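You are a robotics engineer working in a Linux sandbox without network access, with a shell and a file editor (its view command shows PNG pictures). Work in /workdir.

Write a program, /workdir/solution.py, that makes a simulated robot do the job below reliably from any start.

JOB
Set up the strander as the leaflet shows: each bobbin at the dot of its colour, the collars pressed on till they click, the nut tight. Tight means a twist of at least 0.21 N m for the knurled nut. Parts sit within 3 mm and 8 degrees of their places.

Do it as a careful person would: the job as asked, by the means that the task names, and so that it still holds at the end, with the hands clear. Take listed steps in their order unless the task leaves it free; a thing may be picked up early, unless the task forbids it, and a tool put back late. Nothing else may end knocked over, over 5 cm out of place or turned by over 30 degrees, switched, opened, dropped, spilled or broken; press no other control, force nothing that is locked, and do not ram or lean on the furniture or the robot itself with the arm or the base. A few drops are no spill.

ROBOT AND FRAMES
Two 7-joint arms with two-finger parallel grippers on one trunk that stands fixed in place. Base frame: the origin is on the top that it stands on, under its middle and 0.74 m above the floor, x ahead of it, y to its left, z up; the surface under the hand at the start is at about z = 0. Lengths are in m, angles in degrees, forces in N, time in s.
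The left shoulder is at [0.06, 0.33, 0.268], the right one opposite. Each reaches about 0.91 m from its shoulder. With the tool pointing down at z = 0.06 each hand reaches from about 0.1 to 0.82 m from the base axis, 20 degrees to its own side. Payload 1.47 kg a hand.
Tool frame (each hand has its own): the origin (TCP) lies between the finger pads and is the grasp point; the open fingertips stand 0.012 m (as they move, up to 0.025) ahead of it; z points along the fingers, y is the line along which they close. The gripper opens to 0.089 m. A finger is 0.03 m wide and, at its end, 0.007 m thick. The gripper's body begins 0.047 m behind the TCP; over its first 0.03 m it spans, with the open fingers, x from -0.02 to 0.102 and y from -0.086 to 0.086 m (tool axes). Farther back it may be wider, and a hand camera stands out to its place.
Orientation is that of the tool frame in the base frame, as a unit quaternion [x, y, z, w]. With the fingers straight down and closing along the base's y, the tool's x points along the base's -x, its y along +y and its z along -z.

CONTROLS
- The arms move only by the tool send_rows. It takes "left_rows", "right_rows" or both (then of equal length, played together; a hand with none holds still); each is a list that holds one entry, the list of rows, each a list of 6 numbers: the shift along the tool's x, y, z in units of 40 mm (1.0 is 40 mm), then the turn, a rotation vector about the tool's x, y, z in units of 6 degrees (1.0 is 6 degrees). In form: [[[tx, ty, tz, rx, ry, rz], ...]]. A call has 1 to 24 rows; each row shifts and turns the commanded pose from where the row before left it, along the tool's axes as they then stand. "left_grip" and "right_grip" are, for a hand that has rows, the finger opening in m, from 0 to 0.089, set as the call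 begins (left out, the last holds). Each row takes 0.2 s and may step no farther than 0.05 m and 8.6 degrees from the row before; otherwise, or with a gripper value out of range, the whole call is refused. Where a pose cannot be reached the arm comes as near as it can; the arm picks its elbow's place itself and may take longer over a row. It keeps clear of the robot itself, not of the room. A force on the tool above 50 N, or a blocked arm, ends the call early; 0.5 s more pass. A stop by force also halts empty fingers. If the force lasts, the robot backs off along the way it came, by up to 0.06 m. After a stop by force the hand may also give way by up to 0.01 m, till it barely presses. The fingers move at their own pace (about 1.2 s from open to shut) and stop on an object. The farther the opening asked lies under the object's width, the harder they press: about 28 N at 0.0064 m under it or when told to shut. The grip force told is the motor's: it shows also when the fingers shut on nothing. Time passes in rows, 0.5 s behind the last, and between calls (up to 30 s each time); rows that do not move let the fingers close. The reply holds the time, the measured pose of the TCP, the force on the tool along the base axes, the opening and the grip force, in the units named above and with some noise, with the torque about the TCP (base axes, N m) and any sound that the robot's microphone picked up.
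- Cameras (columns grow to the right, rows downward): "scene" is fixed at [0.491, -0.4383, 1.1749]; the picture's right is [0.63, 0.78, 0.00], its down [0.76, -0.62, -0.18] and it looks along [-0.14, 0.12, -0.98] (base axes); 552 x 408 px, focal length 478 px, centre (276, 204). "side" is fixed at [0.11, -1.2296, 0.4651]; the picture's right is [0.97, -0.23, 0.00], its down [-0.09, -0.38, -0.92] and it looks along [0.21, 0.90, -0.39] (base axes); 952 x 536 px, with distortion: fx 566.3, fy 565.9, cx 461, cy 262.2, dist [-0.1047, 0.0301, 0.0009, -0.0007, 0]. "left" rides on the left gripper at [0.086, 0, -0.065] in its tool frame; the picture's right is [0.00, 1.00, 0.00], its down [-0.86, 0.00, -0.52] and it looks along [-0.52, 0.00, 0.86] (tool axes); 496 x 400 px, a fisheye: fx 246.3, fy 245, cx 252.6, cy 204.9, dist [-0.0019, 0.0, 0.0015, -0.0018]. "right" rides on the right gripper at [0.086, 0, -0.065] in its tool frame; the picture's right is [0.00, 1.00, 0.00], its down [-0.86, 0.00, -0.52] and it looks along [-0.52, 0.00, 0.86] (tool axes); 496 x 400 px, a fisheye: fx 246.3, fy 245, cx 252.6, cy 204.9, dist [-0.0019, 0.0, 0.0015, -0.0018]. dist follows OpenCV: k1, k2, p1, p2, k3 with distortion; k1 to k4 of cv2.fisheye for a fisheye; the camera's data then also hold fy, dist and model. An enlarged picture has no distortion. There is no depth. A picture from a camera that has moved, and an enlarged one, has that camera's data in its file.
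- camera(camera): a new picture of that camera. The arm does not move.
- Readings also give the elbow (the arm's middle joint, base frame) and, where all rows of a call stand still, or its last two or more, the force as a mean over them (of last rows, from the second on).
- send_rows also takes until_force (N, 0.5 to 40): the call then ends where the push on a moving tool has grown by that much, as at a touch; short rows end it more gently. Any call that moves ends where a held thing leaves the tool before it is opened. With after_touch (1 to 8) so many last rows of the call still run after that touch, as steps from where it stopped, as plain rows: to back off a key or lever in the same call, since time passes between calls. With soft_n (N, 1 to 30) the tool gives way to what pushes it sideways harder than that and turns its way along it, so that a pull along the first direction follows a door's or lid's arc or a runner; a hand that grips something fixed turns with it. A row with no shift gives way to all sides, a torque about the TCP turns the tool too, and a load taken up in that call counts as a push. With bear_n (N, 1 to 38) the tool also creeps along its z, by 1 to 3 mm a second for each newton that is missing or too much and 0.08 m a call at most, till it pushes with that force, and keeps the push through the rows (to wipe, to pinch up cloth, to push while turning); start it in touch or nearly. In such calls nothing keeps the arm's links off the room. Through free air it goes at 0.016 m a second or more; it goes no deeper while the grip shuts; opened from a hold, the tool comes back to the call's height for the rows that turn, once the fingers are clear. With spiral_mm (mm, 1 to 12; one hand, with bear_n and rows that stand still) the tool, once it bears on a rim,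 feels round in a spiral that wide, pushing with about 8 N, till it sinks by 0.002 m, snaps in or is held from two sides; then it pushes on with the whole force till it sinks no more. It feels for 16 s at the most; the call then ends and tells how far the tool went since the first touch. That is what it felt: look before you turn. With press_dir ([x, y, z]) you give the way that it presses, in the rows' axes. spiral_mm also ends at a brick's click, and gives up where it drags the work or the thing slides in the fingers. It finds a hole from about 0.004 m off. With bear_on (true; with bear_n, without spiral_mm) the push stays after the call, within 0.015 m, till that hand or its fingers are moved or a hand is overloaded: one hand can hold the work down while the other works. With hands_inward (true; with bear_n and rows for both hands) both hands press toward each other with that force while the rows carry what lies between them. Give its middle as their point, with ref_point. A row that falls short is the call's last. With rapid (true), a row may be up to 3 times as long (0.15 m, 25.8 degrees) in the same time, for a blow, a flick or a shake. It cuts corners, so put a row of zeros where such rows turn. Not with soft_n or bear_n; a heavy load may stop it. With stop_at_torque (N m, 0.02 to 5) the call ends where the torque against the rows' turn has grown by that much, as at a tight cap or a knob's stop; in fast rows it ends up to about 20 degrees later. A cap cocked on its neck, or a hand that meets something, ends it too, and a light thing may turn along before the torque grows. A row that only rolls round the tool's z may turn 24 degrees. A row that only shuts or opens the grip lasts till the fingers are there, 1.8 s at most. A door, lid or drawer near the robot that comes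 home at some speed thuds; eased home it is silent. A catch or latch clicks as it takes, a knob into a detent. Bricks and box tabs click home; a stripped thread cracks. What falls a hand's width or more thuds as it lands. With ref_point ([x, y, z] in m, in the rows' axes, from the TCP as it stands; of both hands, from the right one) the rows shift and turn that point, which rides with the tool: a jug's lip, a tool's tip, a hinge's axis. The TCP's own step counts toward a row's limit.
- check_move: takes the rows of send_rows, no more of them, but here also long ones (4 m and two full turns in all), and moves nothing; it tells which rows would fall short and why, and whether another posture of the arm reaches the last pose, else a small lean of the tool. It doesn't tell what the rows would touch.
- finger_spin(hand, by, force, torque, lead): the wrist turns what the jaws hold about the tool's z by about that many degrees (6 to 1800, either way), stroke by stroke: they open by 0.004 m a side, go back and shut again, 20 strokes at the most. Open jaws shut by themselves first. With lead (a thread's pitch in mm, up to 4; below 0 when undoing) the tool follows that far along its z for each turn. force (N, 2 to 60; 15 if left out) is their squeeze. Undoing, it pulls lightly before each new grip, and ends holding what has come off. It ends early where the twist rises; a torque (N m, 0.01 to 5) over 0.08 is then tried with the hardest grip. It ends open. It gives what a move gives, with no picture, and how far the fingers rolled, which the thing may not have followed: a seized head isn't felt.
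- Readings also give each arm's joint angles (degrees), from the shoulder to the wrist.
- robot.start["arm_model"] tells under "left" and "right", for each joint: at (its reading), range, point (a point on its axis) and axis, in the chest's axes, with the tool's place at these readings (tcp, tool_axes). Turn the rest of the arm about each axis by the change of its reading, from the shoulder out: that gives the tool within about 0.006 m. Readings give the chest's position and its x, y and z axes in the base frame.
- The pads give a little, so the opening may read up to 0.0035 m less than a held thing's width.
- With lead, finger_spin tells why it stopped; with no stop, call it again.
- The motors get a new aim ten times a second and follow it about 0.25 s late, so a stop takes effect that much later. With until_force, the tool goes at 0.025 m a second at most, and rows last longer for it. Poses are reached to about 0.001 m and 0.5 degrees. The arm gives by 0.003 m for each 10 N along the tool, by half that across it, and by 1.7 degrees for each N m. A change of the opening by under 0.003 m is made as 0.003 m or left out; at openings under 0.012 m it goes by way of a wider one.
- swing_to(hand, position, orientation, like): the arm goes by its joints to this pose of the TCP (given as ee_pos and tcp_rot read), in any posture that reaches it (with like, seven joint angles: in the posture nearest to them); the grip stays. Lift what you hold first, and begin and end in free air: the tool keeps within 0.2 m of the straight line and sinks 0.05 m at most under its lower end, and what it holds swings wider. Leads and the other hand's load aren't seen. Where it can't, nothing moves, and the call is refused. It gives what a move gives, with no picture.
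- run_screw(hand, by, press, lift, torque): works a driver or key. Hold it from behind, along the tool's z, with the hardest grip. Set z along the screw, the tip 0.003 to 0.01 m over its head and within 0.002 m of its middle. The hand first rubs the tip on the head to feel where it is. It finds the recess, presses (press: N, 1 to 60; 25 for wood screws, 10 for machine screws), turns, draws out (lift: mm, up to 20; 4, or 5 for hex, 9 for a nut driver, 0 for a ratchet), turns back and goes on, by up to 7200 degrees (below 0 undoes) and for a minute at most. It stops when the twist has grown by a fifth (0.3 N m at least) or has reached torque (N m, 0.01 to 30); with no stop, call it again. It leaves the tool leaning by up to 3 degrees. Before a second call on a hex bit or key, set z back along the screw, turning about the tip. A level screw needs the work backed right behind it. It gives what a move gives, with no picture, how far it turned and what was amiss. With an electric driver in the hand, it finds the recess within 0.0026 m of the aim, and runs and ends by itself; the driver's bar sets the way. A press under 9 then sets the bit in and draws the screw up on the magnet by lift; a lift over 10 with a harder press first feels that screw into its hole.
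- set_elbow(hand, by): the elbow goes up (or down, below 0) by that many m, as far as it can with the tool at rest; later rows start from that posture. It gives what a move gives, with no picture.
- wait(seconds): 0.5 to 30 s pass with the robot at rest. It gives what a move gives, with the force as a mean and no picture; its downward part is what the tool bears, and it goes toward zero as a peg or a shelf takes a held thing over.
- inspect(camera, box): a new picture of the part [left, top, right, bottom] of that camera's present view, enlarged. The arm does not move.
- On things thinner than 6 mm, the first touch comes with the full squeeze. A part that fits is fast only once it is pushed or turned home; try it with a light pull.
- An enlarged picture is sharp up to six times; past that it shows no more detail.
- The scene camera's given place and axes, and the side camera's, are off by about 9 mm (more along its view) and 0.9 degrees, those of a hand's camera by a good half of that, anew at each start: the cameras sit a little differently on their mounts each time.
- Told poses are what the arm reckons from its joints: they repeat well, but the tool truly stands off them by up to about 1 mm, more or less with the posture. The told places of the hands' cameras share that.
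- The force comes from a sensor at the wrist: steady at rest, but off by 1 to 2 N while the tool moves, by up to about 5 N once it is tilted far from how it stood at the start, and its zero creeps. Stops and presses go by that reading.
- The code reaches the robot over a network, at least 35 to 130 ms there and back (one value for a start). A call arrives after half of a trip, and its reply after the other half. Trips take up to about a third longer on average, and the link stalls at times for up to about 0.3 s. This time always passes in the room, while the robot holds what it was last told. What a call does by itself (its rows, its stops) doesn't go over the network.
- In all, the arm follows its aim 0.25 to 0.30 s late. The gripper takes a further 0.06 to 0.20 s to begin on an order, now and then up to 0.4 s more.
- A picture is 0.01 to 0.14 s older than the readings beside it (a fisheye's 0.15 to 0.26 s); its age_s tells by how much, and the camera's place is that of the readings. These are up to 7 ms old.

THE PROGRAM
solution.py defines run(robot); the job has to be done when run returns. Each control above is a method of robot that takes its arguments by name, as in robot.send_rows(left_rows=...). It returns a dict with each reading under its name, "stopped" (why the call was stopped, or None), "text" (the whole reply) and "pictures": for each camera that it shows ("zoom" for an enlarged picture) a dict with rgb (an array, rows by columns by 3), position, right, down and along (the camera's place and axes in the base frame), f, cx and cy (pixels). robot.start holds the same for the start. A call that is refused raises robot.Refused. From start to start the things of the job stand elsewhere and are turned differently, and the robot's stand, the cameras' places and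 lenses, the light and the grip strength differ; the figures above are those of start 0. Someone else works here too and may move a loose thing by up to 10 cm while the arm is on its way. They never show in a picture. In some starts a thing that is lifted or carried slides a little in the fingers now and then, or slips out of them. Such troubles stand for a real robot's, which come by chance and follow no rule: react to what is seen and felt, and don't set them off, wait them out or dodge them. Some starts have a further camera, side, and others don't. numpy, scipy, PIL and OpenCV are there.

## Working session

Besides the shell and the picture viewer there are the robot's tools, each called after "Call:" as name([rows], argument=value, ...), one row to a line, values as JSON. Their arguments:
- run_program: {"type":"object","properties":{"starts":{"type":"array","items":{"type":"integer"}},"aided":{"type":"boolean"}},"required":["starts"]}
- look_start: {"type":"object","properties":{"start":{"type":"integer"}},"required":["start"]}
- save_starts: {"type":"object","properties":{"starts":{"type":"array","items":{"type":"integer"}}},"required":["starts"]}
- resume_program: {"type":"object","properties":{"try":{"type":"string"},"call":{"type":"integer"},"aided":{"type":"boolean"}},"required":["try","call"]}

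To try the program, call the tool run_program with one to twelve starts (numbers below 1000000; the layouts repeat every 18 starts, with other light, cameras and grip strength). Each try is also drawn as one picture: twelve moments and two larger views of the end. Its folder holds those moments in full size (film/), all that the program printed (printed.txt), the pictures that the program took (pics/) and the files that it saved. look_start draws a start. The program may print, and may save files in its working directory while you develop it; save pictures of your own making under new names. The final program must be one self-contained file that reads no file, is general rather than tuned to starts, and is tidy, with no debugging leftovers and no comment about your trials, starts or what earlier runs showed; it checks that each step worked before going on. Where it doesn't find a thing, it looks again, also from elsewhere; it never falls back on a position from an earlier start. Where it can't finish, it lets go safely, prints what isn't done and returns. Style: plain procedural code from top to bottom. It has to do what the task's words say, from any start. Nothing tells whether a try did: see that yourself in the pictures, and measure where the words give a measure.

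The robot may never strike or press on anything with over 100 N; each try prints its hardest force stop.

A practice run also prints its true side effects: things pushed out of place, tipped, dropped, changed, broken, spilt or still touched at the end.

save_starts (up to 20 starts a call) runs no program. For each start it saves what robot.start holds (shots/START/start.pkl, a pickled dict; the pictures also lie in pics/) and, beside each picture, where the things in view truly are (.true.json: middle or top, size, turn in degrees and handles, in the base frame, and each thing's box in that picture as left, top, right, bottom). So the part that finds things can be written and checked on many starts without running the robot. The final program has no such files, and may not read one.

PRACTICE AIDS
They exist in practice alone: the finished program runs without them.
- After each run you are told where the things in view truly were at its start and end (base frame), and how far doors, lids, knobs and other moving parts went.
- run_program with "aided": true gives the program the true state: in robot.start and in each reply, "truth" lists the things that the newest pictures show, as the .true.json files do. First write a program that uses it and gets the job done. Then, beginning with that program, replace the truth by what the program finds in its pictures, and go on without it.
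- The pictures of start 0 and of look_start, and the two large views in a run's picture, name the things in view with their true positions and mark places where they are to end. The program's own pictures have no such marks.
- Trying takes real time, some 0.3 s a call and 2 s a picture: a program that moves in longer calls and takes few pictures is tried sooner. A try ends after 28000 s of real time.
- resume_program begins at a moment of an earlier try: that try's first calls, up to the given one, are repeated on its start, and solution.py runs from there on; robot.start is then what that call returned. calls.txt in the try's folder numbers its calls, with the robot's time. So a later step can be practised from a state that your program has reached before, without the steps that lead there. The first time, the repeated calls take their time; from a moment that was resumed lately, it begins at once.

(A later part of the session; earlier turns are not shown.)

```bash
cd /workdir; wc -l src/*.py; cat src/f_work.py
```

```text
  153 src/a_head.py
  196 src/b_see.py
  310 src/c_room.py
  337 src/d_plan.py
  164 src/e_learn.py
  533 src/f_work.py
 1693 total
# ---------------------------------------------------------------- choosing how to carry a part

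def upright_grips(kind):
    """The ways to hold a standing part, as stances in its own frame and ordered by heading, and their prices."""
    shape = KINDS[kind]
    heading, lean, on_pad = grid(np.arange(0, 360, 15), LEANS, [-0.011, -0.006, 0, 0.006, 0.011]).T
    height = shape.tips + (0.015 + on_pad * np.sign(lean)) * np.abs(np.sin(np.radians(lean)))
    anchor = np.column_stack([on_pad, 0 * lean, np.full(len(lean), fingertip(shape.width))])
    position = np.outer(height, UP) - np.einsum("nij,nj->ni", tool_axes(heading, lean), anchor)
    prices = (lean / 15) ** 2 + (on_pad / 0.007) ** 4 + (150 * (height - shape.tips)) ** 2
    if kind == "bridge":
        off_line = np.abs(wrap(heading, 180))
        prices = np.where((off_line <= 15) & (lean >= -30), prices + off_line / 15, np.inf)
    return np.column_stack([position, heading, lean]), np.where(height < shape.height - 0.005, prices, np.inf)


def side_grips(kind):
    """The same for a toppled part; the fingers' corners clear the bench whether it lies or stands."""
    shape = KINDS[kind]
    heading, lying_lean = grid([0, 180], SIDE_LEANS).T
    lean = lying_lean + LYING * level(heading)[:, 0]
    steep, flat = np.cos(np.radians(lean)), np.abs(np.sin(np.radians(lean)))
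    past_axis = np.minimum(shape.radius - 0.002 - 0.015 * np.abs(steep), 0.007 * flat)
    off_middle = np.maximum(0.002 + 0.015 * flat - shape.height / 2, -0.007 * np.abs(steep)) * np.clip(3 * steep, -1, 1)
    tips = np.column_stack([past_axis, 0 * lean, shape.height / 2 + off_middle])
    position = tips - tool_axes(heading, lean)[..., 2] * fingertip(shape.width)
    return np.column_stack([position, heading, lean]), np.abs(lying_lean) / 40


def grips_for(part):
    return side_grips(part.kind) if part.pitch else upright_grips(part.kind)


def holding(part, grips, turn=0):
    """The stances of a tool that has these grips on a part."""
    origin, axes = part_frames(part, np.r_[part.foot, part.yaw + turn])
    heading, lean = grips[..., 3:4], grips[..., 4:]
    lean = wrap(lean - part.pitch * np.cos(np.radians(heading)))
    return np.concatenate([origin + grips[..., :3] @ axes.T, heading + part.yaw + turn, lean], -1)


def grip_on(frame, hand):
    """The tool's stance in a part's frame."""
    (origin, axes), (position, hand_axes) = frame, tool(hand)
    return stance_of(((position - origin) @ axes, axes.T @ hand_axes))


def headroom(part):
    """How far the hand goes straight up from a grip on this part, with it or without it."""
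    shape = KINDS[part.kind]
    if part.place is not None:
        return max(shape.entry - shape.seat, shape.height - shape.tips) + 0.02
    return CARRY_Z + 0.003


def wide_open(part):
    return KINDS[part.kind].width + 0.01


def grip_costs(hand, part, prices, maps, grips=None):
    stances = holding(part, grips_for(part)[0] if grips is None else grips)
    return stance_costs(hand, stances, prices, wide_open(part), headroom(part), maps)


def however_turned(costs, kind):
    """For each grip, the least cost of the grips that are the same on a part that is turned."""
    symmetry = KINDS[kind].symmetry
    return np.tile(costs.reshape(symmetry, -1).min(0), symmetry)


def free_spots(part, heights):
    """Places on the bench with room for a part, those on its way to the strander first."""
    inner = cv2.erode(job.bench, np.uint8(ring(0, 0.03, 0.01)))
    corner, spots = job.bench_points[0, 0, :2], []
    yaws = np.arange(0, 180, 30) if part.kind == "bridge" else [0]
    for foot, yaw in itertools.product(job.bench_points[::5, ::5][inner[::5, ::5] > 0], yaws):
        points = placed(part_points(part.kind), (foot, yawed(yaw)))
        cells = np.clip(np.int32((points[:, :2] - corner) / 0.01 + 0.5), 0, len(inner) - 1)
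        if inner[cells[:, 1], cells[:, 0]].all() and overlap(heights, points) <= 0:
            spots.append(new_part(part.kind, foot, yaw, part.colour))
    return sorted(spots, key=lambda spot: apart(spot.foot, part.foot) + 1.5 * apart(spot.foot, job.strander.centre))


def plan(parts, seat):
    """The best (part, hand, costs by grip, goal): to the seat, or first to a spot that is handier."""
    kind, (grips, prices) = seat.kind, grips_for(seat)
    upright = np.where((np.abs(grips[:, 4]) <= STEEPEST_SEATING) & (prices < 5), prices, np.inf)
    maps = {hand: height_maps(hand) for hand in HANDS}
    seating = {hand: however_turned(grip_costs(hand, seat, upright, maps[hand]), kind) for hand in HANDS}
    takes = []
    for part, hand in itertools.product(parts, HANDS):
        variety = seat.setbacks * (job.random.random(len(prices)) + 2 * job.random.random())
        takes.append((part, hand, grip_costs(hand, part, prices + variety, height_maps(hand, part))))
    best = min(((part, hand, costs + seating[hand], seat) for part, hand, costs in takes), key=lambda way: way[2].min())
    part, hand, taking = min(takes, key=lambda take: take[2].min())
    least = taking.min() + min(costs.min() for costs in seating.values()) + RELAY_PRICE
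    if best[2].min() > least:
        handy = however_turned(np.where(taking < taking.min() + 3, RELAY_PRICE, np.inf), kind)
        for spot in free_spots(part, maps[hand][-1])[:200]:
            costs = taking + however_turned(grip_costs(hand, spot, handy, maps[hand]), kind)
            if costs.min() < best[2].min():
                costs += min(grip_costs(then, spot, seating[then], maps[then]).min() for then in HANDS)
            if costs.min() < best[2].min():
                best = (part, hand, costs, spot)
            if best[2].min() < least + 1:
                break
    return best


def plan_righting(part):
    """The like for a toppled part: to a spot with a quarter turn toward upright, or first to one where that can be."""
    (grips, prices), maps = grips_for(part), {hand: height_maps(hand, part) for hand in HANDS}
    turns = range(0, 360, 30) if part.pitch == UPSIDE_DOWN else [0] if part.kind == "nut" else [0, 180]
    twins = [new_part(part.kind, part.foot, part.yaw + turn, part.colour, part.pitch) for turn in turns]
    takes = [(twin, hand, grip_costs(hand, twin, prices + job.random.random(len(prices)), maps[hand]))
             for twin, hand in itertools.product(twins, HANDS)]
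    erecting = np.where(np.abs(grips[:, 4]) <= max(SIDE_LEANS), RELAY_PRICE, np.inf)
    best = (part, HANDS[0], np.full(len(grips), np.inf), None)
    for spot in free_spots(part, maps[min(takes, key=lambda take: take[2].min())[1]][-1])[:90:3]:
        for pitch, yaw in itertools.product({part.pitch - LYING, LYING}, range(0, 360, 30)):
            goal = new_part(part.kind, spot.foot, yaw, part.colour, pitch)
            putting = {hand: grip_costs(hand, goal, 4 * apart(goal.foot, part.foot), maps[hand], grips) for hand in HANDS}
            onward = min((costs + erecting).min() for costs in putting.values()) if pitch else 0
            ways = [(twin, hand, costs + putting[hand] + onward, goal) for twin, hand, costs in takes]
            best = min([best, *ways], key=lambda way: way[2].min())
    part.yaw = best[0].yaw
    return part, *best[1:]


def find(seat):
    """A loose part for this seat, just seen from above; one that has fallen comes first."""
    unvisited = list(lookouts())
    for _ in range(len(unvisited) + 10):
        known = like(seat)
        fallen = [part for part in known if part.pitch or part.foot[2] > 0]
        if fallen:
            part, seen = fallen[0], examine(fallen[0])
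        elif known:
            part, hand, costs, _ = plan(known, seat)
            hands = [hand] if np.isfinite(costs.min()) else HANDS
            look_at(part.foot, hands, 0.27, holding(part, grips_for(part)[0])[costs.argmin(), 3])
            seen = next((new for new in like(seat) if new is not part and apart(new.foot, part.foot) < 0.015), None)
            if seen and seat.setbacks and is_round(seen):
                seen = examine(seen) or seen
        elif unvisited:
            with contextlib.suppress(Setback):
                search(seat, unvisited.pop(0))
            continue
        else:
            break
        strike_off(part)
        if seen:
            return seen
        unvisited.insert(0, part.foot)
    raise Setback(f"the {name_of(seat)} is not to be found")


# ---------------------------------------------------------------- taking and setting down

def part_close_up(hand, kind, frame):
    shape = KINDS[kind]
    return close_up(hand, frame[0] + frame[1][:, 2] * shape.height * 0.7, 0.07 if kind == "bridge" else shape.radius + 0.014)


def measure(hand, part, spread):
    """[x, y, z, yaw] of a part near where it is expected, from a close-up; None if it is not there."""
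    view = part_close_up(hand, part.kind, part_frames(part))
    if part.pitch:
        sureness, seen = fit_pose(view, part, 0.0006)
        return np.r_[seen.foot, seen.yaw] if sureness > 0.3 else None
    fit, share = fit_part(view, part, spread)
    return fit if share > 0.6 else None


def take(hand, part, costs):
    """Pick a part off the bench by the cheapest grip that the arm can get to; tell the grip."""
    shape, rise = KINDS[part.kind], headroom(part)
    park(other(hand))
    set_jaws(hand, wide_open(part))
    grips, _ = grips_for(part)
    grip = grips[go_to_best(hand, holding(part, grips), costs, rise, height_maps(hand, part))]
    fit = measure(hand, part, (0.002, 0.002, 0))
    if fit is None or apart(fit, part.foot) > 0.006:
        raise Setback(f"the {name_of(part)} is not where it was")
    turn = part.yaw - fit[3] if part.kind == "plate" else 0
    part.foot, part.yaw = fit[:3], fit[3]
    stance = holding(part, grip, turn)
    glide(hand, [raised(stance, rise)], 0.001)
    if not in_reach(hand, np.linspace(raised(stance, rise), stance, 4)):
        raise Setback(f"the {hand} hand does not reach down to the {name_of(part)}")
    if move(hand, [stance], 0.005, until_force=6):
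        raise Setback(f"the fingers met something beside the {name_of(part)}")
    set_jaws(hand, shape.width - 0.008)
    if abs(jaws(hand) - shape.width) > 0.0035:
        set_jaws(hand, wide_open(part))
        raise Setback(f"the fingers missed the {name_of(part)}")
    strike_off(part)
    position, axes = tool(hand)
    part.foot = part.foot + axes[:, 1] * ((position - part.foot) @ axes[:, 1]) * (1, 1, 0)
    job.held = SimpleNamespace(hand=hand, part=part, grip=grip_on(part_frames(part), hand))
    glide(hand, [raised(stance, rise)])


def touch_stances(point):
    """Stances in which the shut fingertips touch a point from above."""
    heading, lean = grid(np.arange(0, 360, 15), np.arange(-50, 51, 10)).T
    edge = np.column_stack([-0.015 * np.sign(lean), 0 * lean, np.full(len(lean), fingertip(0.0))])
    return np.column_stack([point - np.einsum("nij,nj->ni", tool_axes(heading, lean), edge), heading, lean])


def slide_out(part):
    """Draw a part out of a nook with the shut fingertips on its top."""
    shape, (_, prices) = KINDS[part.kind], grips_for(part)
    maps, ways = {hand: height_maps(hand, part) for hand in HANDS}, []
    offsets = shape.radius * grid([-0.5, 0], [-0.5, 0, 0.5], [0]) * (part.pitch != LYING)
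    for direction, distance in grid(np.arange(0, 360, 30), [0.03, 0.06, 0.09]):
        shifts = np.linspace(0, distance, 7)[:, None] * level(direction)
        track = placed(part_points(part.kind), part_frames(part)) + shifts[1:, None]
        if all(overlap(maps[hand][0], track).max() > 0.001 for hand in HANDS):
            continue
        end = new_part(part.kind, part.foot + shifts[-1], part.yaw, part.colour, part.pitch)
        then = min(grip_costs(hand, end, np.where(prices < 3, prices, np.inf), maps[hand]).min() for hand in HANDS)
        touches = placed(offsets, (part.foot + stature(part) * UP, yawed(direction)))
        stances = np.concatenate([touch_stances(touch) for touch in touches])
        off_centre = np.repeat(length(offsets / shape.radius - (-0.5, 0, 0)), len(stances) // len(offsets))
        for hand in HANDS:
            costs = then + 20 * distance + (stances[:, 4] / 30) ** 2 + 3 * off_centre
            for shift in shifts[::2]:
                costs = stance_costs(hand, stances + np.r_[shift, 0, 0], costs, 0.0, 0.05, maps[hand])
            ways.append((costs.min(), hand, stances, costs, shifts[-1]))
    cost, hand, stances, costs, shift = min(ways, key=lambda way: way[0], default=[np.inf] * 5)
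    if not np.isfinite(cost):
        raise Setback(f"no hand can get at the {name_of(part)}")
    park(other(hand))
    set_jaws(hand, 0.0)
    stance = stances[go_to_best(hand, stances, costs, 0.05, maps[hand])]
    glide(hand, [raised(stance, 0.02)], 0.001)
    if abs(lower(hand, stance)) > 0.004:
        raise Setback(f"the {name_of(part)} is not under the fingertips")
    position, axes = job.aim[hand]
    bear_down(hand, 5, [STILL] + rows_along(job.aim[hand], [stance_of((position + shift, axes))], 0.005))
    part.foot = part.foot + shift
    lift(hand, stance[2] + 0.05)


def check_grip():
    """See how the part sits in the fingers now."""
    hand, part, grip = job.held.hand, job.held.part, job.held.grip
    shape, (position, axes) = KINDS[part.kind], tool(hand)
    if abs(jaws(hand) - shape.width) > 0.0035:
        raise Setback(f"the {name_of(part)} is no longer between the pads")
    own = axes @ tool_axes(grip[3], grip[4]).T
    foot = position - own @ grip[:3]

    def frames_for(guesses):
        tipped = Rotation.from_rotvec(np.outer(guesses[:, 2], axes[:, 1]), degrees=True).as_matrix()
        turned = tipped @ own @ yawed(guesses[:, 3])
        slid = guesses[:, :2] @ np.array([-UP, axes[:, 1]])
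        return foot + slid + (shape.tips + 0.006) * (own[:, 2] - turned[..., 2]), turned

    view = part_close_up(hand, part.kind, (foot, own))
    edges = outline(part.kind, bearing((view.position - foot) @ own))
    for tip, turn, least in ((2, {"plate": 2, "bridge": 0.3}, 0.65), (6, {"plate": 4, "bridge": 4}, 0.5)):
        spread = (0.003, 0.0005, tip, turn.get(part.kind, 0))
        fit, share = fit_outline(view, edges, frames_for, np.zeros(4), spread, 0.002)
        if share > least:
            break
    else:
        raise Setback(f"the {name_of(part)} sits askew in the fingers")
    origin, turned = frames_for(np.where(np.abs(fit) > (0.001, 0.001, 2, 1), fit, 0)[None])
    job.held.grip = grip_on((origin[0], turned[0]), hand)


def bear_down(hand, force, rows=(STILL,) * 3, **options):
    """Push straight down with a force through these rows; tell what was felt and heard."""
    reply = send(hand, list(rows), bear_n=force, press_dir=(-UP @ tool(hand)[1]).tolist(), **options)
    job.aim[hand] = tool(hand)
    return reply["text"]


def lower(hand, home, force=5):
    """Go down toward a stance, giving way sideways, till something bears; tell how far above it that is."""
    below = stance_of(job.aim[hand])
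    below[2] = home[2] - 0.004
    move(hand, [below], 0.003, until_force=force, soft_n=2)
    job.aim[hand] = tool(hand)
    return tool(hand)[0][2] - home[2]


def slide_on(hand, seat, home):
    """Lower the held part on to its seat, feeling for the way in if it catches; tell if it got there."""
    travel = KINDS[seat.kind].entry - KINDS[seat.kind].seat
    glide(hand, [raised(home, 0.005 + travel)], 0.0005)
    left = lower(hand, home)
    if left > travel - 0.004:
        bear_down(hand, 8, spiral_mm=4)
        left = lower(hand, home)
    if 0.004 < left < travel - 0.004:
        left = lower(hand, home, 10)
    return left < 0.004


def carry(goal):
    """Bring the held part over a goal, turned as suits the arm."""
    hand, grip, maps = job.held.hand, job.held.grip, height_maps(job.held.hand)
    turns = np.zeros(1) if goal.pitch else np.arange(0, 360, 360 / KINDS[goal.kind].symmetry)
    stances = np.array([holding(goal, grip, turn) for turn in turns])
    costs = stance_costs(hand, stances, turning(hand, stances), wide_open(goal), headroom(goal), maps)
    load = (part_points(goal.kind) - 0.01 * UP - grip[:3]) @ tool_axes(grip[3], grip[4])
    goal.yaw += turns[go_to_best(hand, stances, costs, headroom(goal), maps, load)]


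def release(goal):
    hand, home = job.held.hand, holding(goal, job.held.grip)
    set_jaws(hand, wide_open(goal))
    job.held = None
    lift(hand, home[2] + headroom(goal))


def set_down(spot):
    """Set the held part down on the bench."""
    carry(spot)
    hand, home = job.held.hand, holding(spot, job.held.grip)
    glide(hand, [raised(home, 0.02)])
    if lower(hand, home) > 0.015:
        raise Setback(f"something is in the way of the {name_of(spot)}")
    job.loose.append(spot)
    release(spot)


def put_on(seat):
    """Put the held part on its seat."""
    hand = job.held.hand
    seat.foot = seat.place + job.strander.shift[hand]
    carry(seat)
    for _ in range(4):
        grip = job.held.grip
        check_grip()
        if np.abs(wrap(job.held.grip[3:] - grip[3:])).max() > 5:
            carry(seat)
            continue
        home = holding(seat, job.held.grip)
        glide(hand, [raised(home, headroom(seat))])
        if slide_on(hand, seat, home):
            return release(seat)
        lift(hand, home[2] + headroom(seat))
    raise Setback(f"the {name_of(seat)} does not go on")


def is_seated(hand, seat, sunk=0.0):
    """Whether a close-up shows the part on its seat, or so far under it."""
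    part = new_part(seat.kind, seat.place + job.strander.shift[hand] - sunk * UP, seat.yaw)
    fit = measure(hand, part, (0.0007, 0.0007, 0.002))
    return fit is not None and apart(fit, part.foot) < 0.0025 and abs(fit[2] - part.foot[2]) < 0.0025


def turning(hand, stances):
    """The price of turning the hand to these stances."""
    return np.abs(wrap(stances[:, 3] - stance_of(job.aim[hand])[3])) / 360


def press_home(hand, collar):
    """Press a collar down with the shut fingertips till it clicks, easing off what pushes sideways."""
    top = collar.place + job.strander.shift[hand] + (KINDS["collar"].height + 0.001) * UP
    maps, stances = height_maps(hand), touch_stances(top)
    costs = stance_costs(hand, stances, (stances[:, 4] / 8) ** 2 + turning(hand, stances), 0.0, 0.02, maps)
    set_jaws(hand, 0.0)
    stance = stances[go_to_best(hand, stances, costs, 0.02, maps)]
    glide(hand, [raised(stance, 0.004)], 0.001)
    unloaded, clicked = force_on(hand), False
    for push in (10, 18, 25, 30, 34, 38):
        position, axes = job.aim[hand]
        eased = position + (force_on(hand) - unloaded) * (1, 1, 0) * SIDEWAYS_GIVE
        clicked = "snap" in bear_down(hand, push, rows_along(job.aim[hand], [stance_of((eased, axes))], 0.01) + [STILL] * 2)
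        if clicked:
            break
    lift(hand, stance[2] + 0.02)
    if not clicked:
        raise Setback("the collar does not click")


def tighten(nut):
    """Run the nut down its thread till the twist has risen."""
    (grips, prices), rise = grips_for(nut), headroom(nut)
    grips = grips[prices == 0]
    maps = {hand: height_maps(hand) for hand in HANDS}
    costs = {hand: stance_costs(hand, holding(nut, grips), 0, wide_open(nut), rise, maps[hand]) for hand in HANDS}
    hand = min(HANDS, key=lambda hand: costs[hand].min() + (hand in job.parked))
    nut.foot = nut.place + job.strander.shift[hand]
    stances = holding(nut, grips)
    park(other(hand))
    set_jaws(hand, wide_open(nut))
    stance = stances[go_to_best(hand, stances, costs[hand] + turning(hand, stances), rise, maps[hand])]
    glide(hand, [stance], 0.0005)
    for _ in range(8):
        reply = call("finger_spin", hand=hand, by=1800, lead=THREAD_PITCH_MM, torque=NUT_TORQUE)
        job.aim[hand] = tool(hand)
        if reply["stopped"]:
            break
    lift(hand, stance[2] + rise)
    if "torque asked" not in (reply["stopped"] or "") or not is_seated(hand, nut, THREAD_TRAVEL):
        raise Setback("the nut is not tight")
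    nut.foot[2] -= THREAD_TRAVEL


def fill(seat):
    """Bring a part to its seat, by way of other spots if need be, unless it is there already; tell which hand saw it."""
    if seat.setbacks:
        hand = hover(seat.place, HANDS, 0.24, slant=30)
        depths = np.linspace(0, THREAD_TRAVEL, 3) if seat.kind == "nut" else [0.0]
        if any(is_seated(hand, seat, sunk) for sunk in depths):
            return hand
    for _ in range(6):
        part = find(seat)
        part, hand, costs, goal = plan_righting(part) if part.pitch else plan([part], seat)
        if not np.isfinite(costs.min()):
            slide_out(part)
            continue
        take(hand, part, costs)
        if goal is not seat:
            set_down(goal)
            continue
        put_on(seat)
        if not is_seated(hand, seat):
            raise Setback(f"the {name_of(seat)} is not on its seat")
        return hand
    raise Setback(f"the {name_of(seat)} does not come within reach")


def mount(seat):
    hand = fill(seat)
    if seat.kind == "collar":
        press_home(hand, seat)
    if seat.kind == "nut":
        tighten(seat)
    job.seated.append(seat)


def recover():
    """Put down what a hand still holds, or look where it has fallen."""
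    if not job.held:
        return
    hand, part, grip = job.held.hand, job.held.part, job.held.grip
    part.foot = tool(hand)[0] * (1, 1, 0)
    if abs(jaws(hand) - KINDS[part.kind].width) > 0.0035:
        job.held = None
        set_jaws(hand, wide_open(part))
        return search(part, part.foot)
    maps, spots = height_maps(hand), []
    for spot, yaw in itertools.product(free_spots(part, maps[-1])[:60], range(0, 360, 60)):
        spot = new_part(part.kind, spot.foot, spot.yaw + yaw * is_round(part), part.colour, part.pitch)
        spots.append((grip_costs(hand, spot, job.random.random() + 4 * apart(spot.foot, part.foot), maps, grip[None])[0], spot))
    if not spots:
        raise Setback(f"there is no room to put the {name_of(part)} down")
    set_down(min(spots, key=lambda spot: spot[0])[1])


def new_seat(kind, place, yaw=0.0, colour=None):
    seat = new_part(kind, place + KINDS[kind].seat * UP, yaw, colour)
    seat.place = seat.foot.copy()
    return seat


def seats_by_step():
    """The leaflet's steps, each as the seats that it fills."""
    centre, yaw = job.strander.centre, job.strander.yaw
    return [[new_seat("bobbin", spindle(number), colour=colour) for colour, number in spindles_by_colour().items()],
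            [new_seat("collar", spindle(number)) for number in range(6)],
            [new_seat("plate", centre, yaw + 30)], [new_seat("nut", centre)],
            [new_seat("bridge", centre, yaw)], [new_seat("die", centre)]]


def prepare():
    """Learn where things are and what is to be done."""
    get_bearings()
    for hand in sorted(HANDS, key=lambda hand: apart(job.shoulder[hand], job.strander.centre)):
        park(other(hand))
        calibrate(hand)
    take_stock()
    job.steps = seats_by_step()


def assemble():
    """Fill the seats step by step; a seat that keeps giving trouble waits till the others of its step are filled."""
    for step in job.steps:
        while step:
            seat = step[0]
            try:
                recover()
                mount(seat)
                step.pop(0)
            except job.mishaps as mishap:
                seat.setbacks += 1
                if seat.setbacks > MOST_SETBACKS:
                    raise
                print(f"Trying again: {mishap}.")
                if seat.setbacks % 2 == 0:
                    step.append(step.pop(0))


def withdraw():
    """Let go of what is still held, low over something that bears it, and take the hands away."""
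    with contextlib.suppress(*job.mishaps):
        recover()
    if job.held:
        hand, stance = job.held.hand, stance_of(job.aim[job.held.hand])
        lower(hand, raised(stance, -stance[2]))
        set_jaws(hand, wide_open(job.held.part))
        job.held = None
    for hand in sorted(job.aim, key=lambda hand: hand in job.parked):
        try:
            park(hand)
        except job.mishaps:
            with contextlib.suppress(*job.mishaps):
                lift(hand, PARK_Z)


def run(robot):
    chest = np.array(robot.start["chest position"])
    vars(job).update(
        robot=robot, mishaps=(Setback, robot.Refused), readings=dict(robot.start), random=np.random.default_rng(0),
        shoulder={hand: chest + robot.start["arm_model"][hand]["point"][0] for hand in HANDS},
        mount={hand: np.zeros(6) for hand in HANDS}, gain={}, lens={}, aim={}, parked=set(), snags=[],
        bench=0, wall=None, dots=[], loose=[], seated=[], held=None, steps=None)
    try:
        prepare()
        assemble()
        print("The strander is set up.")
    except job.mishaps as mishap:
        undone = [name_of(seat) for step in job.steps for seat in step] if job.steps else ["all of the job"]
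        print(f"Giving up: {mishap}. Not done: {', '.join(undone)}.")
    if job.wall:
        withdraw()
```

```bash
cd /workdir; cat src/a_head.py src/b_see.py
```

```text
"""Set up the strander: bobbins, collars, lay plate, knurled nut, die bridge, closing die.

The hand cameras are calibrated on the strander's dots. Parts are found by colour and measured by
their outlines, on the bench, in the fingers and on their seats. Grasps and paths are chosen on a
height map of the bench.

Lengths are in m, angles in degrees. A stance is [x, y, z, heading, lean] of the tool: heading is
the bearing of its camera side, lean tips the fingers toward that side. A frame is (origin, axes).
"""
import contextlib
import itertools
from types import SimpleNamespace

import cv2
import numpy as np
from scipy.optimize import least_squares, linear_sum_assignment
from scipy.spatial.transform import Rotation

HANDS = ("left", "right")
UP = np.array([0.0, 0.0, 1.0])
STILL = [0.0] * 6

# The arms
UPPER_ARM, FOREARM, FOREARM_KINK, WRIST_OFFSET, TOOL_LENGTH = 0.2977, 0.351, 0.226, 0.076, 0.247
SHORTEST_SPANS, LONGEST_SPAN, LEAST_BEND, WIDEST_TWIST = (0.11, 0.17), 0.643, 0.15, 155
CAMERA_AT = np.array([0.086, 0.0, -0.065])
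SIDEWAYS_GIVE, PARKED_RADIUS, MOTOR_RADIUS, SHOULDER_RADIUS, SHOULDER_Z = 0.0002, 0.145, 0.065, 0.135, 0.17
CARRY_Z, PARK_Z, UPRIGHT_ARM_REACH = 0.062, 0.36, 0.472
BULGES = (0, -0.05, 0.05, -0.1, 0.1, -0.2, 0.2)
LEANS, STEEPEST_SEATING, RELAY_PRICE = (-42, -30, -20, -10, 0, 10, 20, 30, 42, 55), 20, 4
MOST_SETBACKS = 5
SIDE_LEANS = (-40, -32, -25, -10, 0, 10, 25, 50, 58, 65)

# Views of the dots, as the wrist's twist, distance, slant from the tool's axis and shift sideways
CALIBRATION_VIEWS = ((0, 0.36, 15, 0), (70, 0.24, 0, 0.09), (140, 0.2, 25, 0), (60, 0.33, 35, -0.08),
                     (-60, 0.3, 32, 0.08), (-135, 0.2, 22, 0), (-60, 0.24, 0, -0.09))

# The height maps
MAP_STEP, MAP_CELLS, MARGINS = 0.002, 1200, (0.002, 0.006, 0.02)

# The strander and the leaflet
DISC_RADIUS, DISC_Z, DOT_RING, SPINDLE_RING, POST_OFFSET = 0.12, 0.038, 0.046, 0.0875, 0.138
BASE_HALF, BASE_Z = (0.159, 0.069), 0.012
BOARD_WIDTH, BOARD_RUN, BOARD_RISE, BOARD_FOOT = 0.42, 0.149, 0.26, 0.185
THREAD_PITCH_MM, THREAD_TRAVEL, NUT_TORQUE = 1.25, 0.0075, 0.32

# The parts. width: between the pads; tips: fingertips over the part's foot; entry and seat: the foot's height where it
# meets the strander and where it rests; rims: (radius, height) of the circles seen from above; barrels: (radius, from
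# height, to height) of what is seen from the side, from the foot up.
KINDS = {
    "bobbin": SimpleNamespace(
        radius=0.026, height=0.050, width=0.052, tips=0.018, entry=0.105, seat=0.040, symmetry=24,
        rims=[(0.0133, 0.05), (0.0233, 0.05)],
        barrels=[(0.026, 0.0, 0.003), (0.0247, 0.003, 0.047), (0.026, 0.047, 0.05)]),
    "collar": SimpleNamespace(
        radius=0.012, height=0.016, width=0.024, tips=0.004, entry=0.105, seat=0.091, symmetry=24,
        rims=[(0.0047, 0.016), (0.011, 0.016), (0.012, 0.015)], barrels=[(0.012, 0.0, 0.016)]),
    "plate": SimpleNamespace(
        radius=0.046, height=0.018, width=0.029, tips=0.008, entry=0.163, seat=0.125, symmetry=6,
        rims=[(0.015, 0.018), (0.046, 0.005)], barrels=[(0.046, 0.0, 0.005)]),
    "nut": SimpleNamespace(
        radius=0.014, height=0.021, width=0.028, tips=0.007, entry=0.163, seat=0.1505, symmetry=24,
        rims=[(0.0046, 0.021), (0.0131, 0.021), (0.014, 0.02)], barrels=[(0.012, 0.0, 0.008), (0.014, 0.008, 0.021)]),
    "bridge": SimpleNamespace(
        radius=0.021, height=0.015, width=0.042, tips=0.003, entry=0.207, seat=0.185, symmetry=2,
        rims=[(0.01235, 0.015)], barrels=[]),
    "die": SimpleNamespace(
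        radius=0.012, height=0.021, width=0.024, tips=0.011, entry=0.200, seat=0.192, symmetry=24,
        rims=[(0.0059, 0.0205), (0.0107, 0.021), (0.012, 0.0195)], barrels=[(0.012, 0.0, 0.021)]),
}
BRIDGE_HALF_LENGTH, EYELET_RING = 0.15, 0.036
UPRIGHT, LYING, UPSIDE_DOWN = 0, 90, 180

# Colours in a picture that is balanced on the bench's wood
COLOURS = {
    "wood": (160, 120, 75), "black": (52, 49, 44), "grey": (147, 133, 116), "paper": (228, 212, 188),
    "base": (30, 95, 135), "collar": (211, 102, 44), "plate": (163, 37, 33), "nut": (142, 107, 43),
    "bridge": (219, 154, 35), "red": (178, 51, 47), "blue": (58, 82, 143), "yellow": (228, 173, 40),
    "green": (62, 134, 69), "brown": (114, 72, 51), "white": (232, 215, 191),
}
BOBBIN_COLOURS = ("red", "blue", "yellow", "green", "brown", "white")

job = SimpleNamespace()


class Setback(Exception):
    """A step did not work out."""


# ---------------------------------------------------------------- geometry

def wrap(angle, period=360):
    return (angle + period / 2) % period - period / 2


def bearing(vector):
    return np.degrees(np.arctan2(vector[..., 1], vector[..., 0]))


def level(angle):
    """Level unit vectors at these bearings."""
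    angle = np.radians(angle)
    return np.stack([np.cos(angle), np.sin(angle), np.zeros_like(angle)], -1)


def yawed(angle):
    """Upright axes whose x has this bearing."""
    x = level(angle)
    return np.stack([x, np.cross(UP, x), np.broadcast_to(UP, x.shape)], -1)


def tool_axes(heading, lean):
    ahead, lean = level(heading), np.radians(lean)[..., None]
    x = ahead * np.cos(lean) + UP * np.sin(lean)
    z = ahead * np.sin(lean) - UP * np.cos(lean)
    return np.stack([x, np.cross(z, x), z], -1)


def frame_of(stance):
    return stance[..., :3], tool_axes(stance[..., 3], stance[..., 4])


def stance_of(frame):
    position, axes = frame
    lean = np.degrees(np.arctan2(axes[2, 0], -axes[2, 2]))
    return np.r_[position, bearing(axes[:, 1]) + 90, lean]


def placed(points, frame):
    """Points given in a frame, or in each of many, in the base frame."""
    origin, axes = frame
    return origin[..., None, :] + points @ np.swapaxes(axes, -1, -2)


def length(vectors):
    return np.linalg.norm(vectors, axis=-1)


def square_to(axis, vector):
    """The unit vector along the part of a vector that is square to a unit axis."""
    vector = vector - axis * (axis * vector).sum(-1, keepdims=True)
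    return vector / length(vector)[..., None]


def apart(a, b):
    """Level distance."""
    return length(np.asarray(a)[..., :2] - np.asarray(b)[..., :2])


def grid(*ranges):
    return np.stack(np.meshgrid(*ranges, indexing="ij"), -1).reshape(-1, len(ranges)).astype(float)


# ---------------------------------------------------------------- pictures

def as_view(camera, picture):
    """A picture with its colours balanced and its camera's place corrected."""
    u, _, vt = np.linalg.svd(np.column_stack([picture["right"], picture["down"], picture["along"]]))
    view = SimpleNamespace(
        camera=camera, told=(np.asarray(picture["position"], float), u @ vt),
        focal=np.array([picture["f"], picture.get("fy", picture["f"])]),
        centre=np.array([picture["cx"], picture["cy"]]),
        fisheye=picture["dist"] if picture.get("model") == "fisheye" else None,
        image=np.asarray(picture["rgb"], np.float32) * job.gain.get(camera, np.float32(1)))
    return mounted(view, job.mount.get(camera, np.zeros(6)))


def mounted(view, mount):
    position, axes = view.told
    view.position = position + axes @ mount[:3]
    view.axes = axes @ Rotation.from_rotvec(mount[3:]).as_matrix()
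    return view


def project(view, points):
    rays = (points - view.position) @ view.axes
    if view.fisheye is None:
        scale = 1 / np.maximum(rays[..., 2], 1e-4)
    else:
        off_axis = np.hypot(rays[..., 0], rays[..., 1]) + 1e-9
        angle = np.arctan2(off_axis, rays[..., 2])
        bent = angle * np.polyval([*view.fisheye[::-1], 1], np.minimum(angle, 1.3) ** 2)
        scale = bent / off_axis
    return view.centre + view.focal * rays[..., :2] * scale[..., None]


def sample(image, pixels):
    pixels = pixels.astype(np.float32)
    return cv2.remap(image, pixels[..., 0], pixels[..., 1], cv2.INTER_LINEAR, borderMode=cv2.BORDER_REPLICATE)


def in_sight(view, points, pixels):
    """Which points lie in the picture and, for a hand camera, clear of its fingers and rim."""
    rows, columns = view.image.shape[:2]
    inside = (pixels > 1).all(-1) & (pixels < (columns - 2, rows - 2)).all(-1)
    if view.camera in HANDS:
        rays = (points - view.position) @ view.axes
        inside &= (rays[..., 1] < 0.13 * rays[..., 2]) & (rays[..., 2] > 0.55 * length(rays))
    return inside


def flatten(view, centre, z, half, step):
    """The level plane at this height as the view shows it: image, points and what is in sight."""
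    ticks = np.arange(-half, half + step / 2, step)
    points = np.stack(np.broadcast_arrays(centre[0] + ticks, centre[1] + ticks[:, None], z), -1)
    pixels = project(view, points)
    return sample(view.image, pixels), points, in_sight(view, points, pixels)


def tint(colours):
    """Colours as a point of the colour wheel, which glare leaves alone, and the white that is in them."""
    red, green, blue = np.moveaxis(np.asarray(colours, np.float32), -1, 0)
    return np.stack([red - (green + blue) / 2, 0.866 * (green - blue), np.minimum(np.minimum(red, green), blue)], -1)


def lightness(tints):
    return np.hypot(tints[..., 0], tints[..., 1]) + tints[..., 2]


def likeness(tints, colour, slack=1.0):
    """From 0 to 1, how much each pixel looks like this colour."""
    x, y, white = tint(COLOURS[colour])
    strength = np.hypot(x, y)
    paler = (strength - (tints[..., 0] * x + tints[..., 1] * y) / strength) / (6 + 0.2 * strength)
    off_hue = (tints[..., 1] * x - tints[..., 0] * y) / strength / (3.5 + 0.025 * strength)
    return np.exp(-0.5 * (paler ** 2 + off_hue ** 2 + ((tints[..., 2] - white - 15) / 55) ** 2) / slack ** 2)


def oddness(image, seen, window):
    """From 0 to 1, how much each pixel's hue stands out from the ground round it, be that in light or in shade."""
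    hues = np.log(image + 8)
    hues = np.uint8(np.clip(128 + 100 * (hues - hues.mean(-1, keepdims=True)), 0, 255))
    hues[~seen] = np.median(hues[seen], 0) if seen.any() else 0
    return np.clip(length(np.float32(hues) - cv2.medianBlur(hues, window)) / 15 - 0.5, 0, 1) * seen


def zone_mean(values, zone):
    return cv2.filter2D(values.astype(np.float32), -1, (zone / zone.sum()).astype(np.float32))


def ring(inner, outer, step):
    ticks = np.arange(-np.ceil(outer / step), np.ceil(outer / step) + 1) * step
    radius = np.hypot(ticks, ticks[:, None])
    return (radius >= inner) & (radius <= outer)


def balance(camera, picture):
    """The gain that gives the bench, the warmest of the large surfaces, its usual colour in this camera."""
    image, _, seen = flatten(as_view(camera, picture), (0.3, picture["position"][1] / 2), 0.0, 0.4, 0.008)
    colours = image[seen & (image.max(-1) > 40)]
    if len(colours) < 500:
        raise Setback(f"the {camera} camera does not see the bench")
    hues = -np.diff(np.log(colours + 1))
    wood = np.argsort(-hues.sum(1))[len(hues) // 12:len(hues) // 4]
    for _ in range(2):
        wood = length(hues - np.median(hues[wood], 0)) < 0.14
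    return np.float32(COLOURS["wood"] / np.median(colours[wood], 0))


def best_guess(score, start, spread, rounds=12):
    """Maximise score(guesses, progress) by drawing guesses ever closer round the best ones."""
    random = np.random.default_rng(0)
    mean, shape = np.array(start, float), np.diag(np.square(spread))
    count = 60 + 12 * np.count_nonzero(spread) ** 2
    for progress in np.linspace(0, 1, rounds):
        guesses = random.multivariate_normal(mean, shape, count * (4 if progress == 0 else 1))
        guesses[0] = mean
        best = guesses[np.argsort(-score(guesses, progress))[:count // 10]]
        mean = best.mean(0)
        shape = 1.3 * np.cov(best.T) + 0.08 * shape
    return mean


def circle(radius, z, bearings, centre=0.0):
    """Points of a circle, each with its tangent."""
    return np.stack([centre + radius * level(bearings) + z * UP, level(bearings + 90)], 1)


def segment(start, end, count):
    points = np.linspace(start, end, count)
    return np.stack([points, np.broadcast_to((points[-1] - points[0]) / length(points[-1] - points[0]), points.shape)], 1)


def outline(kind, toward):
    """The edges of an upright part that a camera at this bearing in the part's frame sees."""
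    shape, around = KINDS[kind], np.arange(0, 360, 7.5)
    edges = [circle(radius, z, around) for radius, z in shape.rims]
    if kind == "bridge":
        flanks = np.r_[np.arange(45, 136, 7.5), np.arange(225, 316, 7.5)]
        edges.append(circle(shape.radius, shape.height, flanks))
        for end, side in itertools.product((-1, 1), (-0.012, 0.012)):
            edges.append(segment((0.022 * end, side, shape.height), (0.14 * end, side, shape.height), 24))
    else:
        edges.append(circle(shape.barrels[0][0], 0.0, toward + np.arange(-55, 56, 5)))
    if kind == "plate":
        edges += [circle(0.0043, 0.006, around[::4], EYELET_RING * level(angle)) for angle in range(0, 360, 60)]
    return np.concatenate(edges)


def whole_outline(kind, eye):
    """The edges of a round part, whichever way up it is, as seen from this point of its own frame."""
    shape, toward, around = KINDS[kind], bearing(eye), np.arange(0, 360, 15)
    edges, slant = [], (eye[2] - shape.height / 2) / length(eye)
    for radius, z in shape.rims[:2] if abs(slant) > 0.25 else []:
        underside = (min(radius, shape.barrels[0][0]), shape.height - z)
        edges.append(circle(*((radius, z) if slant > 0 else underside), around))
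    for radius, low, high in shape.barrels:
        half = np.degrees(np.arccos(min(radius / length(eye[:2]), 0.9)))
        edges += [circle(radius, z, toward + np.linspace(-half, half, 18)) for z in (low, high)]
        for flank in radius * level(toward + np.array([-half, half])):
            edges.append(segment(flank + low * UP, flank + high * UP, int(24 * (high - low) / shape.height) + 2))
    return np.concatenate(edges)


def steps_across(view, edges, frames, blur, reach):
    """How much the picture changes across each point of these edges, for each frame."""
    on_edge = project(view, placed(edges[:, 0], frames))
    along = project(view, placed(edges[:, 0] + 1e-4 * edges[:, 1], frames)) - on_edge
    across = along[..., ::-1] * (1, -1) * (reach / length(along))[..., None]
    image = cv2.GaussianBlur(view.image, (0, 0), blur)
    return length(sample(image, on_edge + across) - sample(image, on_edge - across))


def fit_outline(view, edges, frames_for, start, spread, pull=0.0):
    """The parameters that lay these edges on the picture's, and the share of edges that was found.

    frames_for turns rows of parameters into frames; pull draws the parameters toward start.
    """
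    points = placed(edges[:, 0], frames_for(np.array([start], float)))[0]
    pixels = project(view, points)
    edges = edges[(pixels > 3).all(-1) & (pixels < np.array(view.image.shape[1::-1]) - 4).all(-1)]
    if len(edges) < 12:
        return np.array(start, float), 0.0
    coarsest = max(1.0, 0.3 * spread[0] * view.focal[0] / length(points.mean(0) - view.position))

    def score(guesses, progress):
        blur = coarsest ** max(0.0, 1 - 1.4 * progress)
        drift = (((guesses - start) / np.maximum(spread, 1e-6)) ** 2).sum(1)
        return np.log1p(steps_across(view, edges, frames_for(guesses), blur, blur) / 8).mean(1) - pull * drift

    best = best_guess(score, start, spread)
    return best, float((steps_across(view, edges, frames_for(best[None]), 1, 1) > 7).mean())


def upright_frames(guesses):
    """Frames for rows of [x, y, z, yaw]."""
    return guesses[:, :3], yawed(guesses[:, 3])
```

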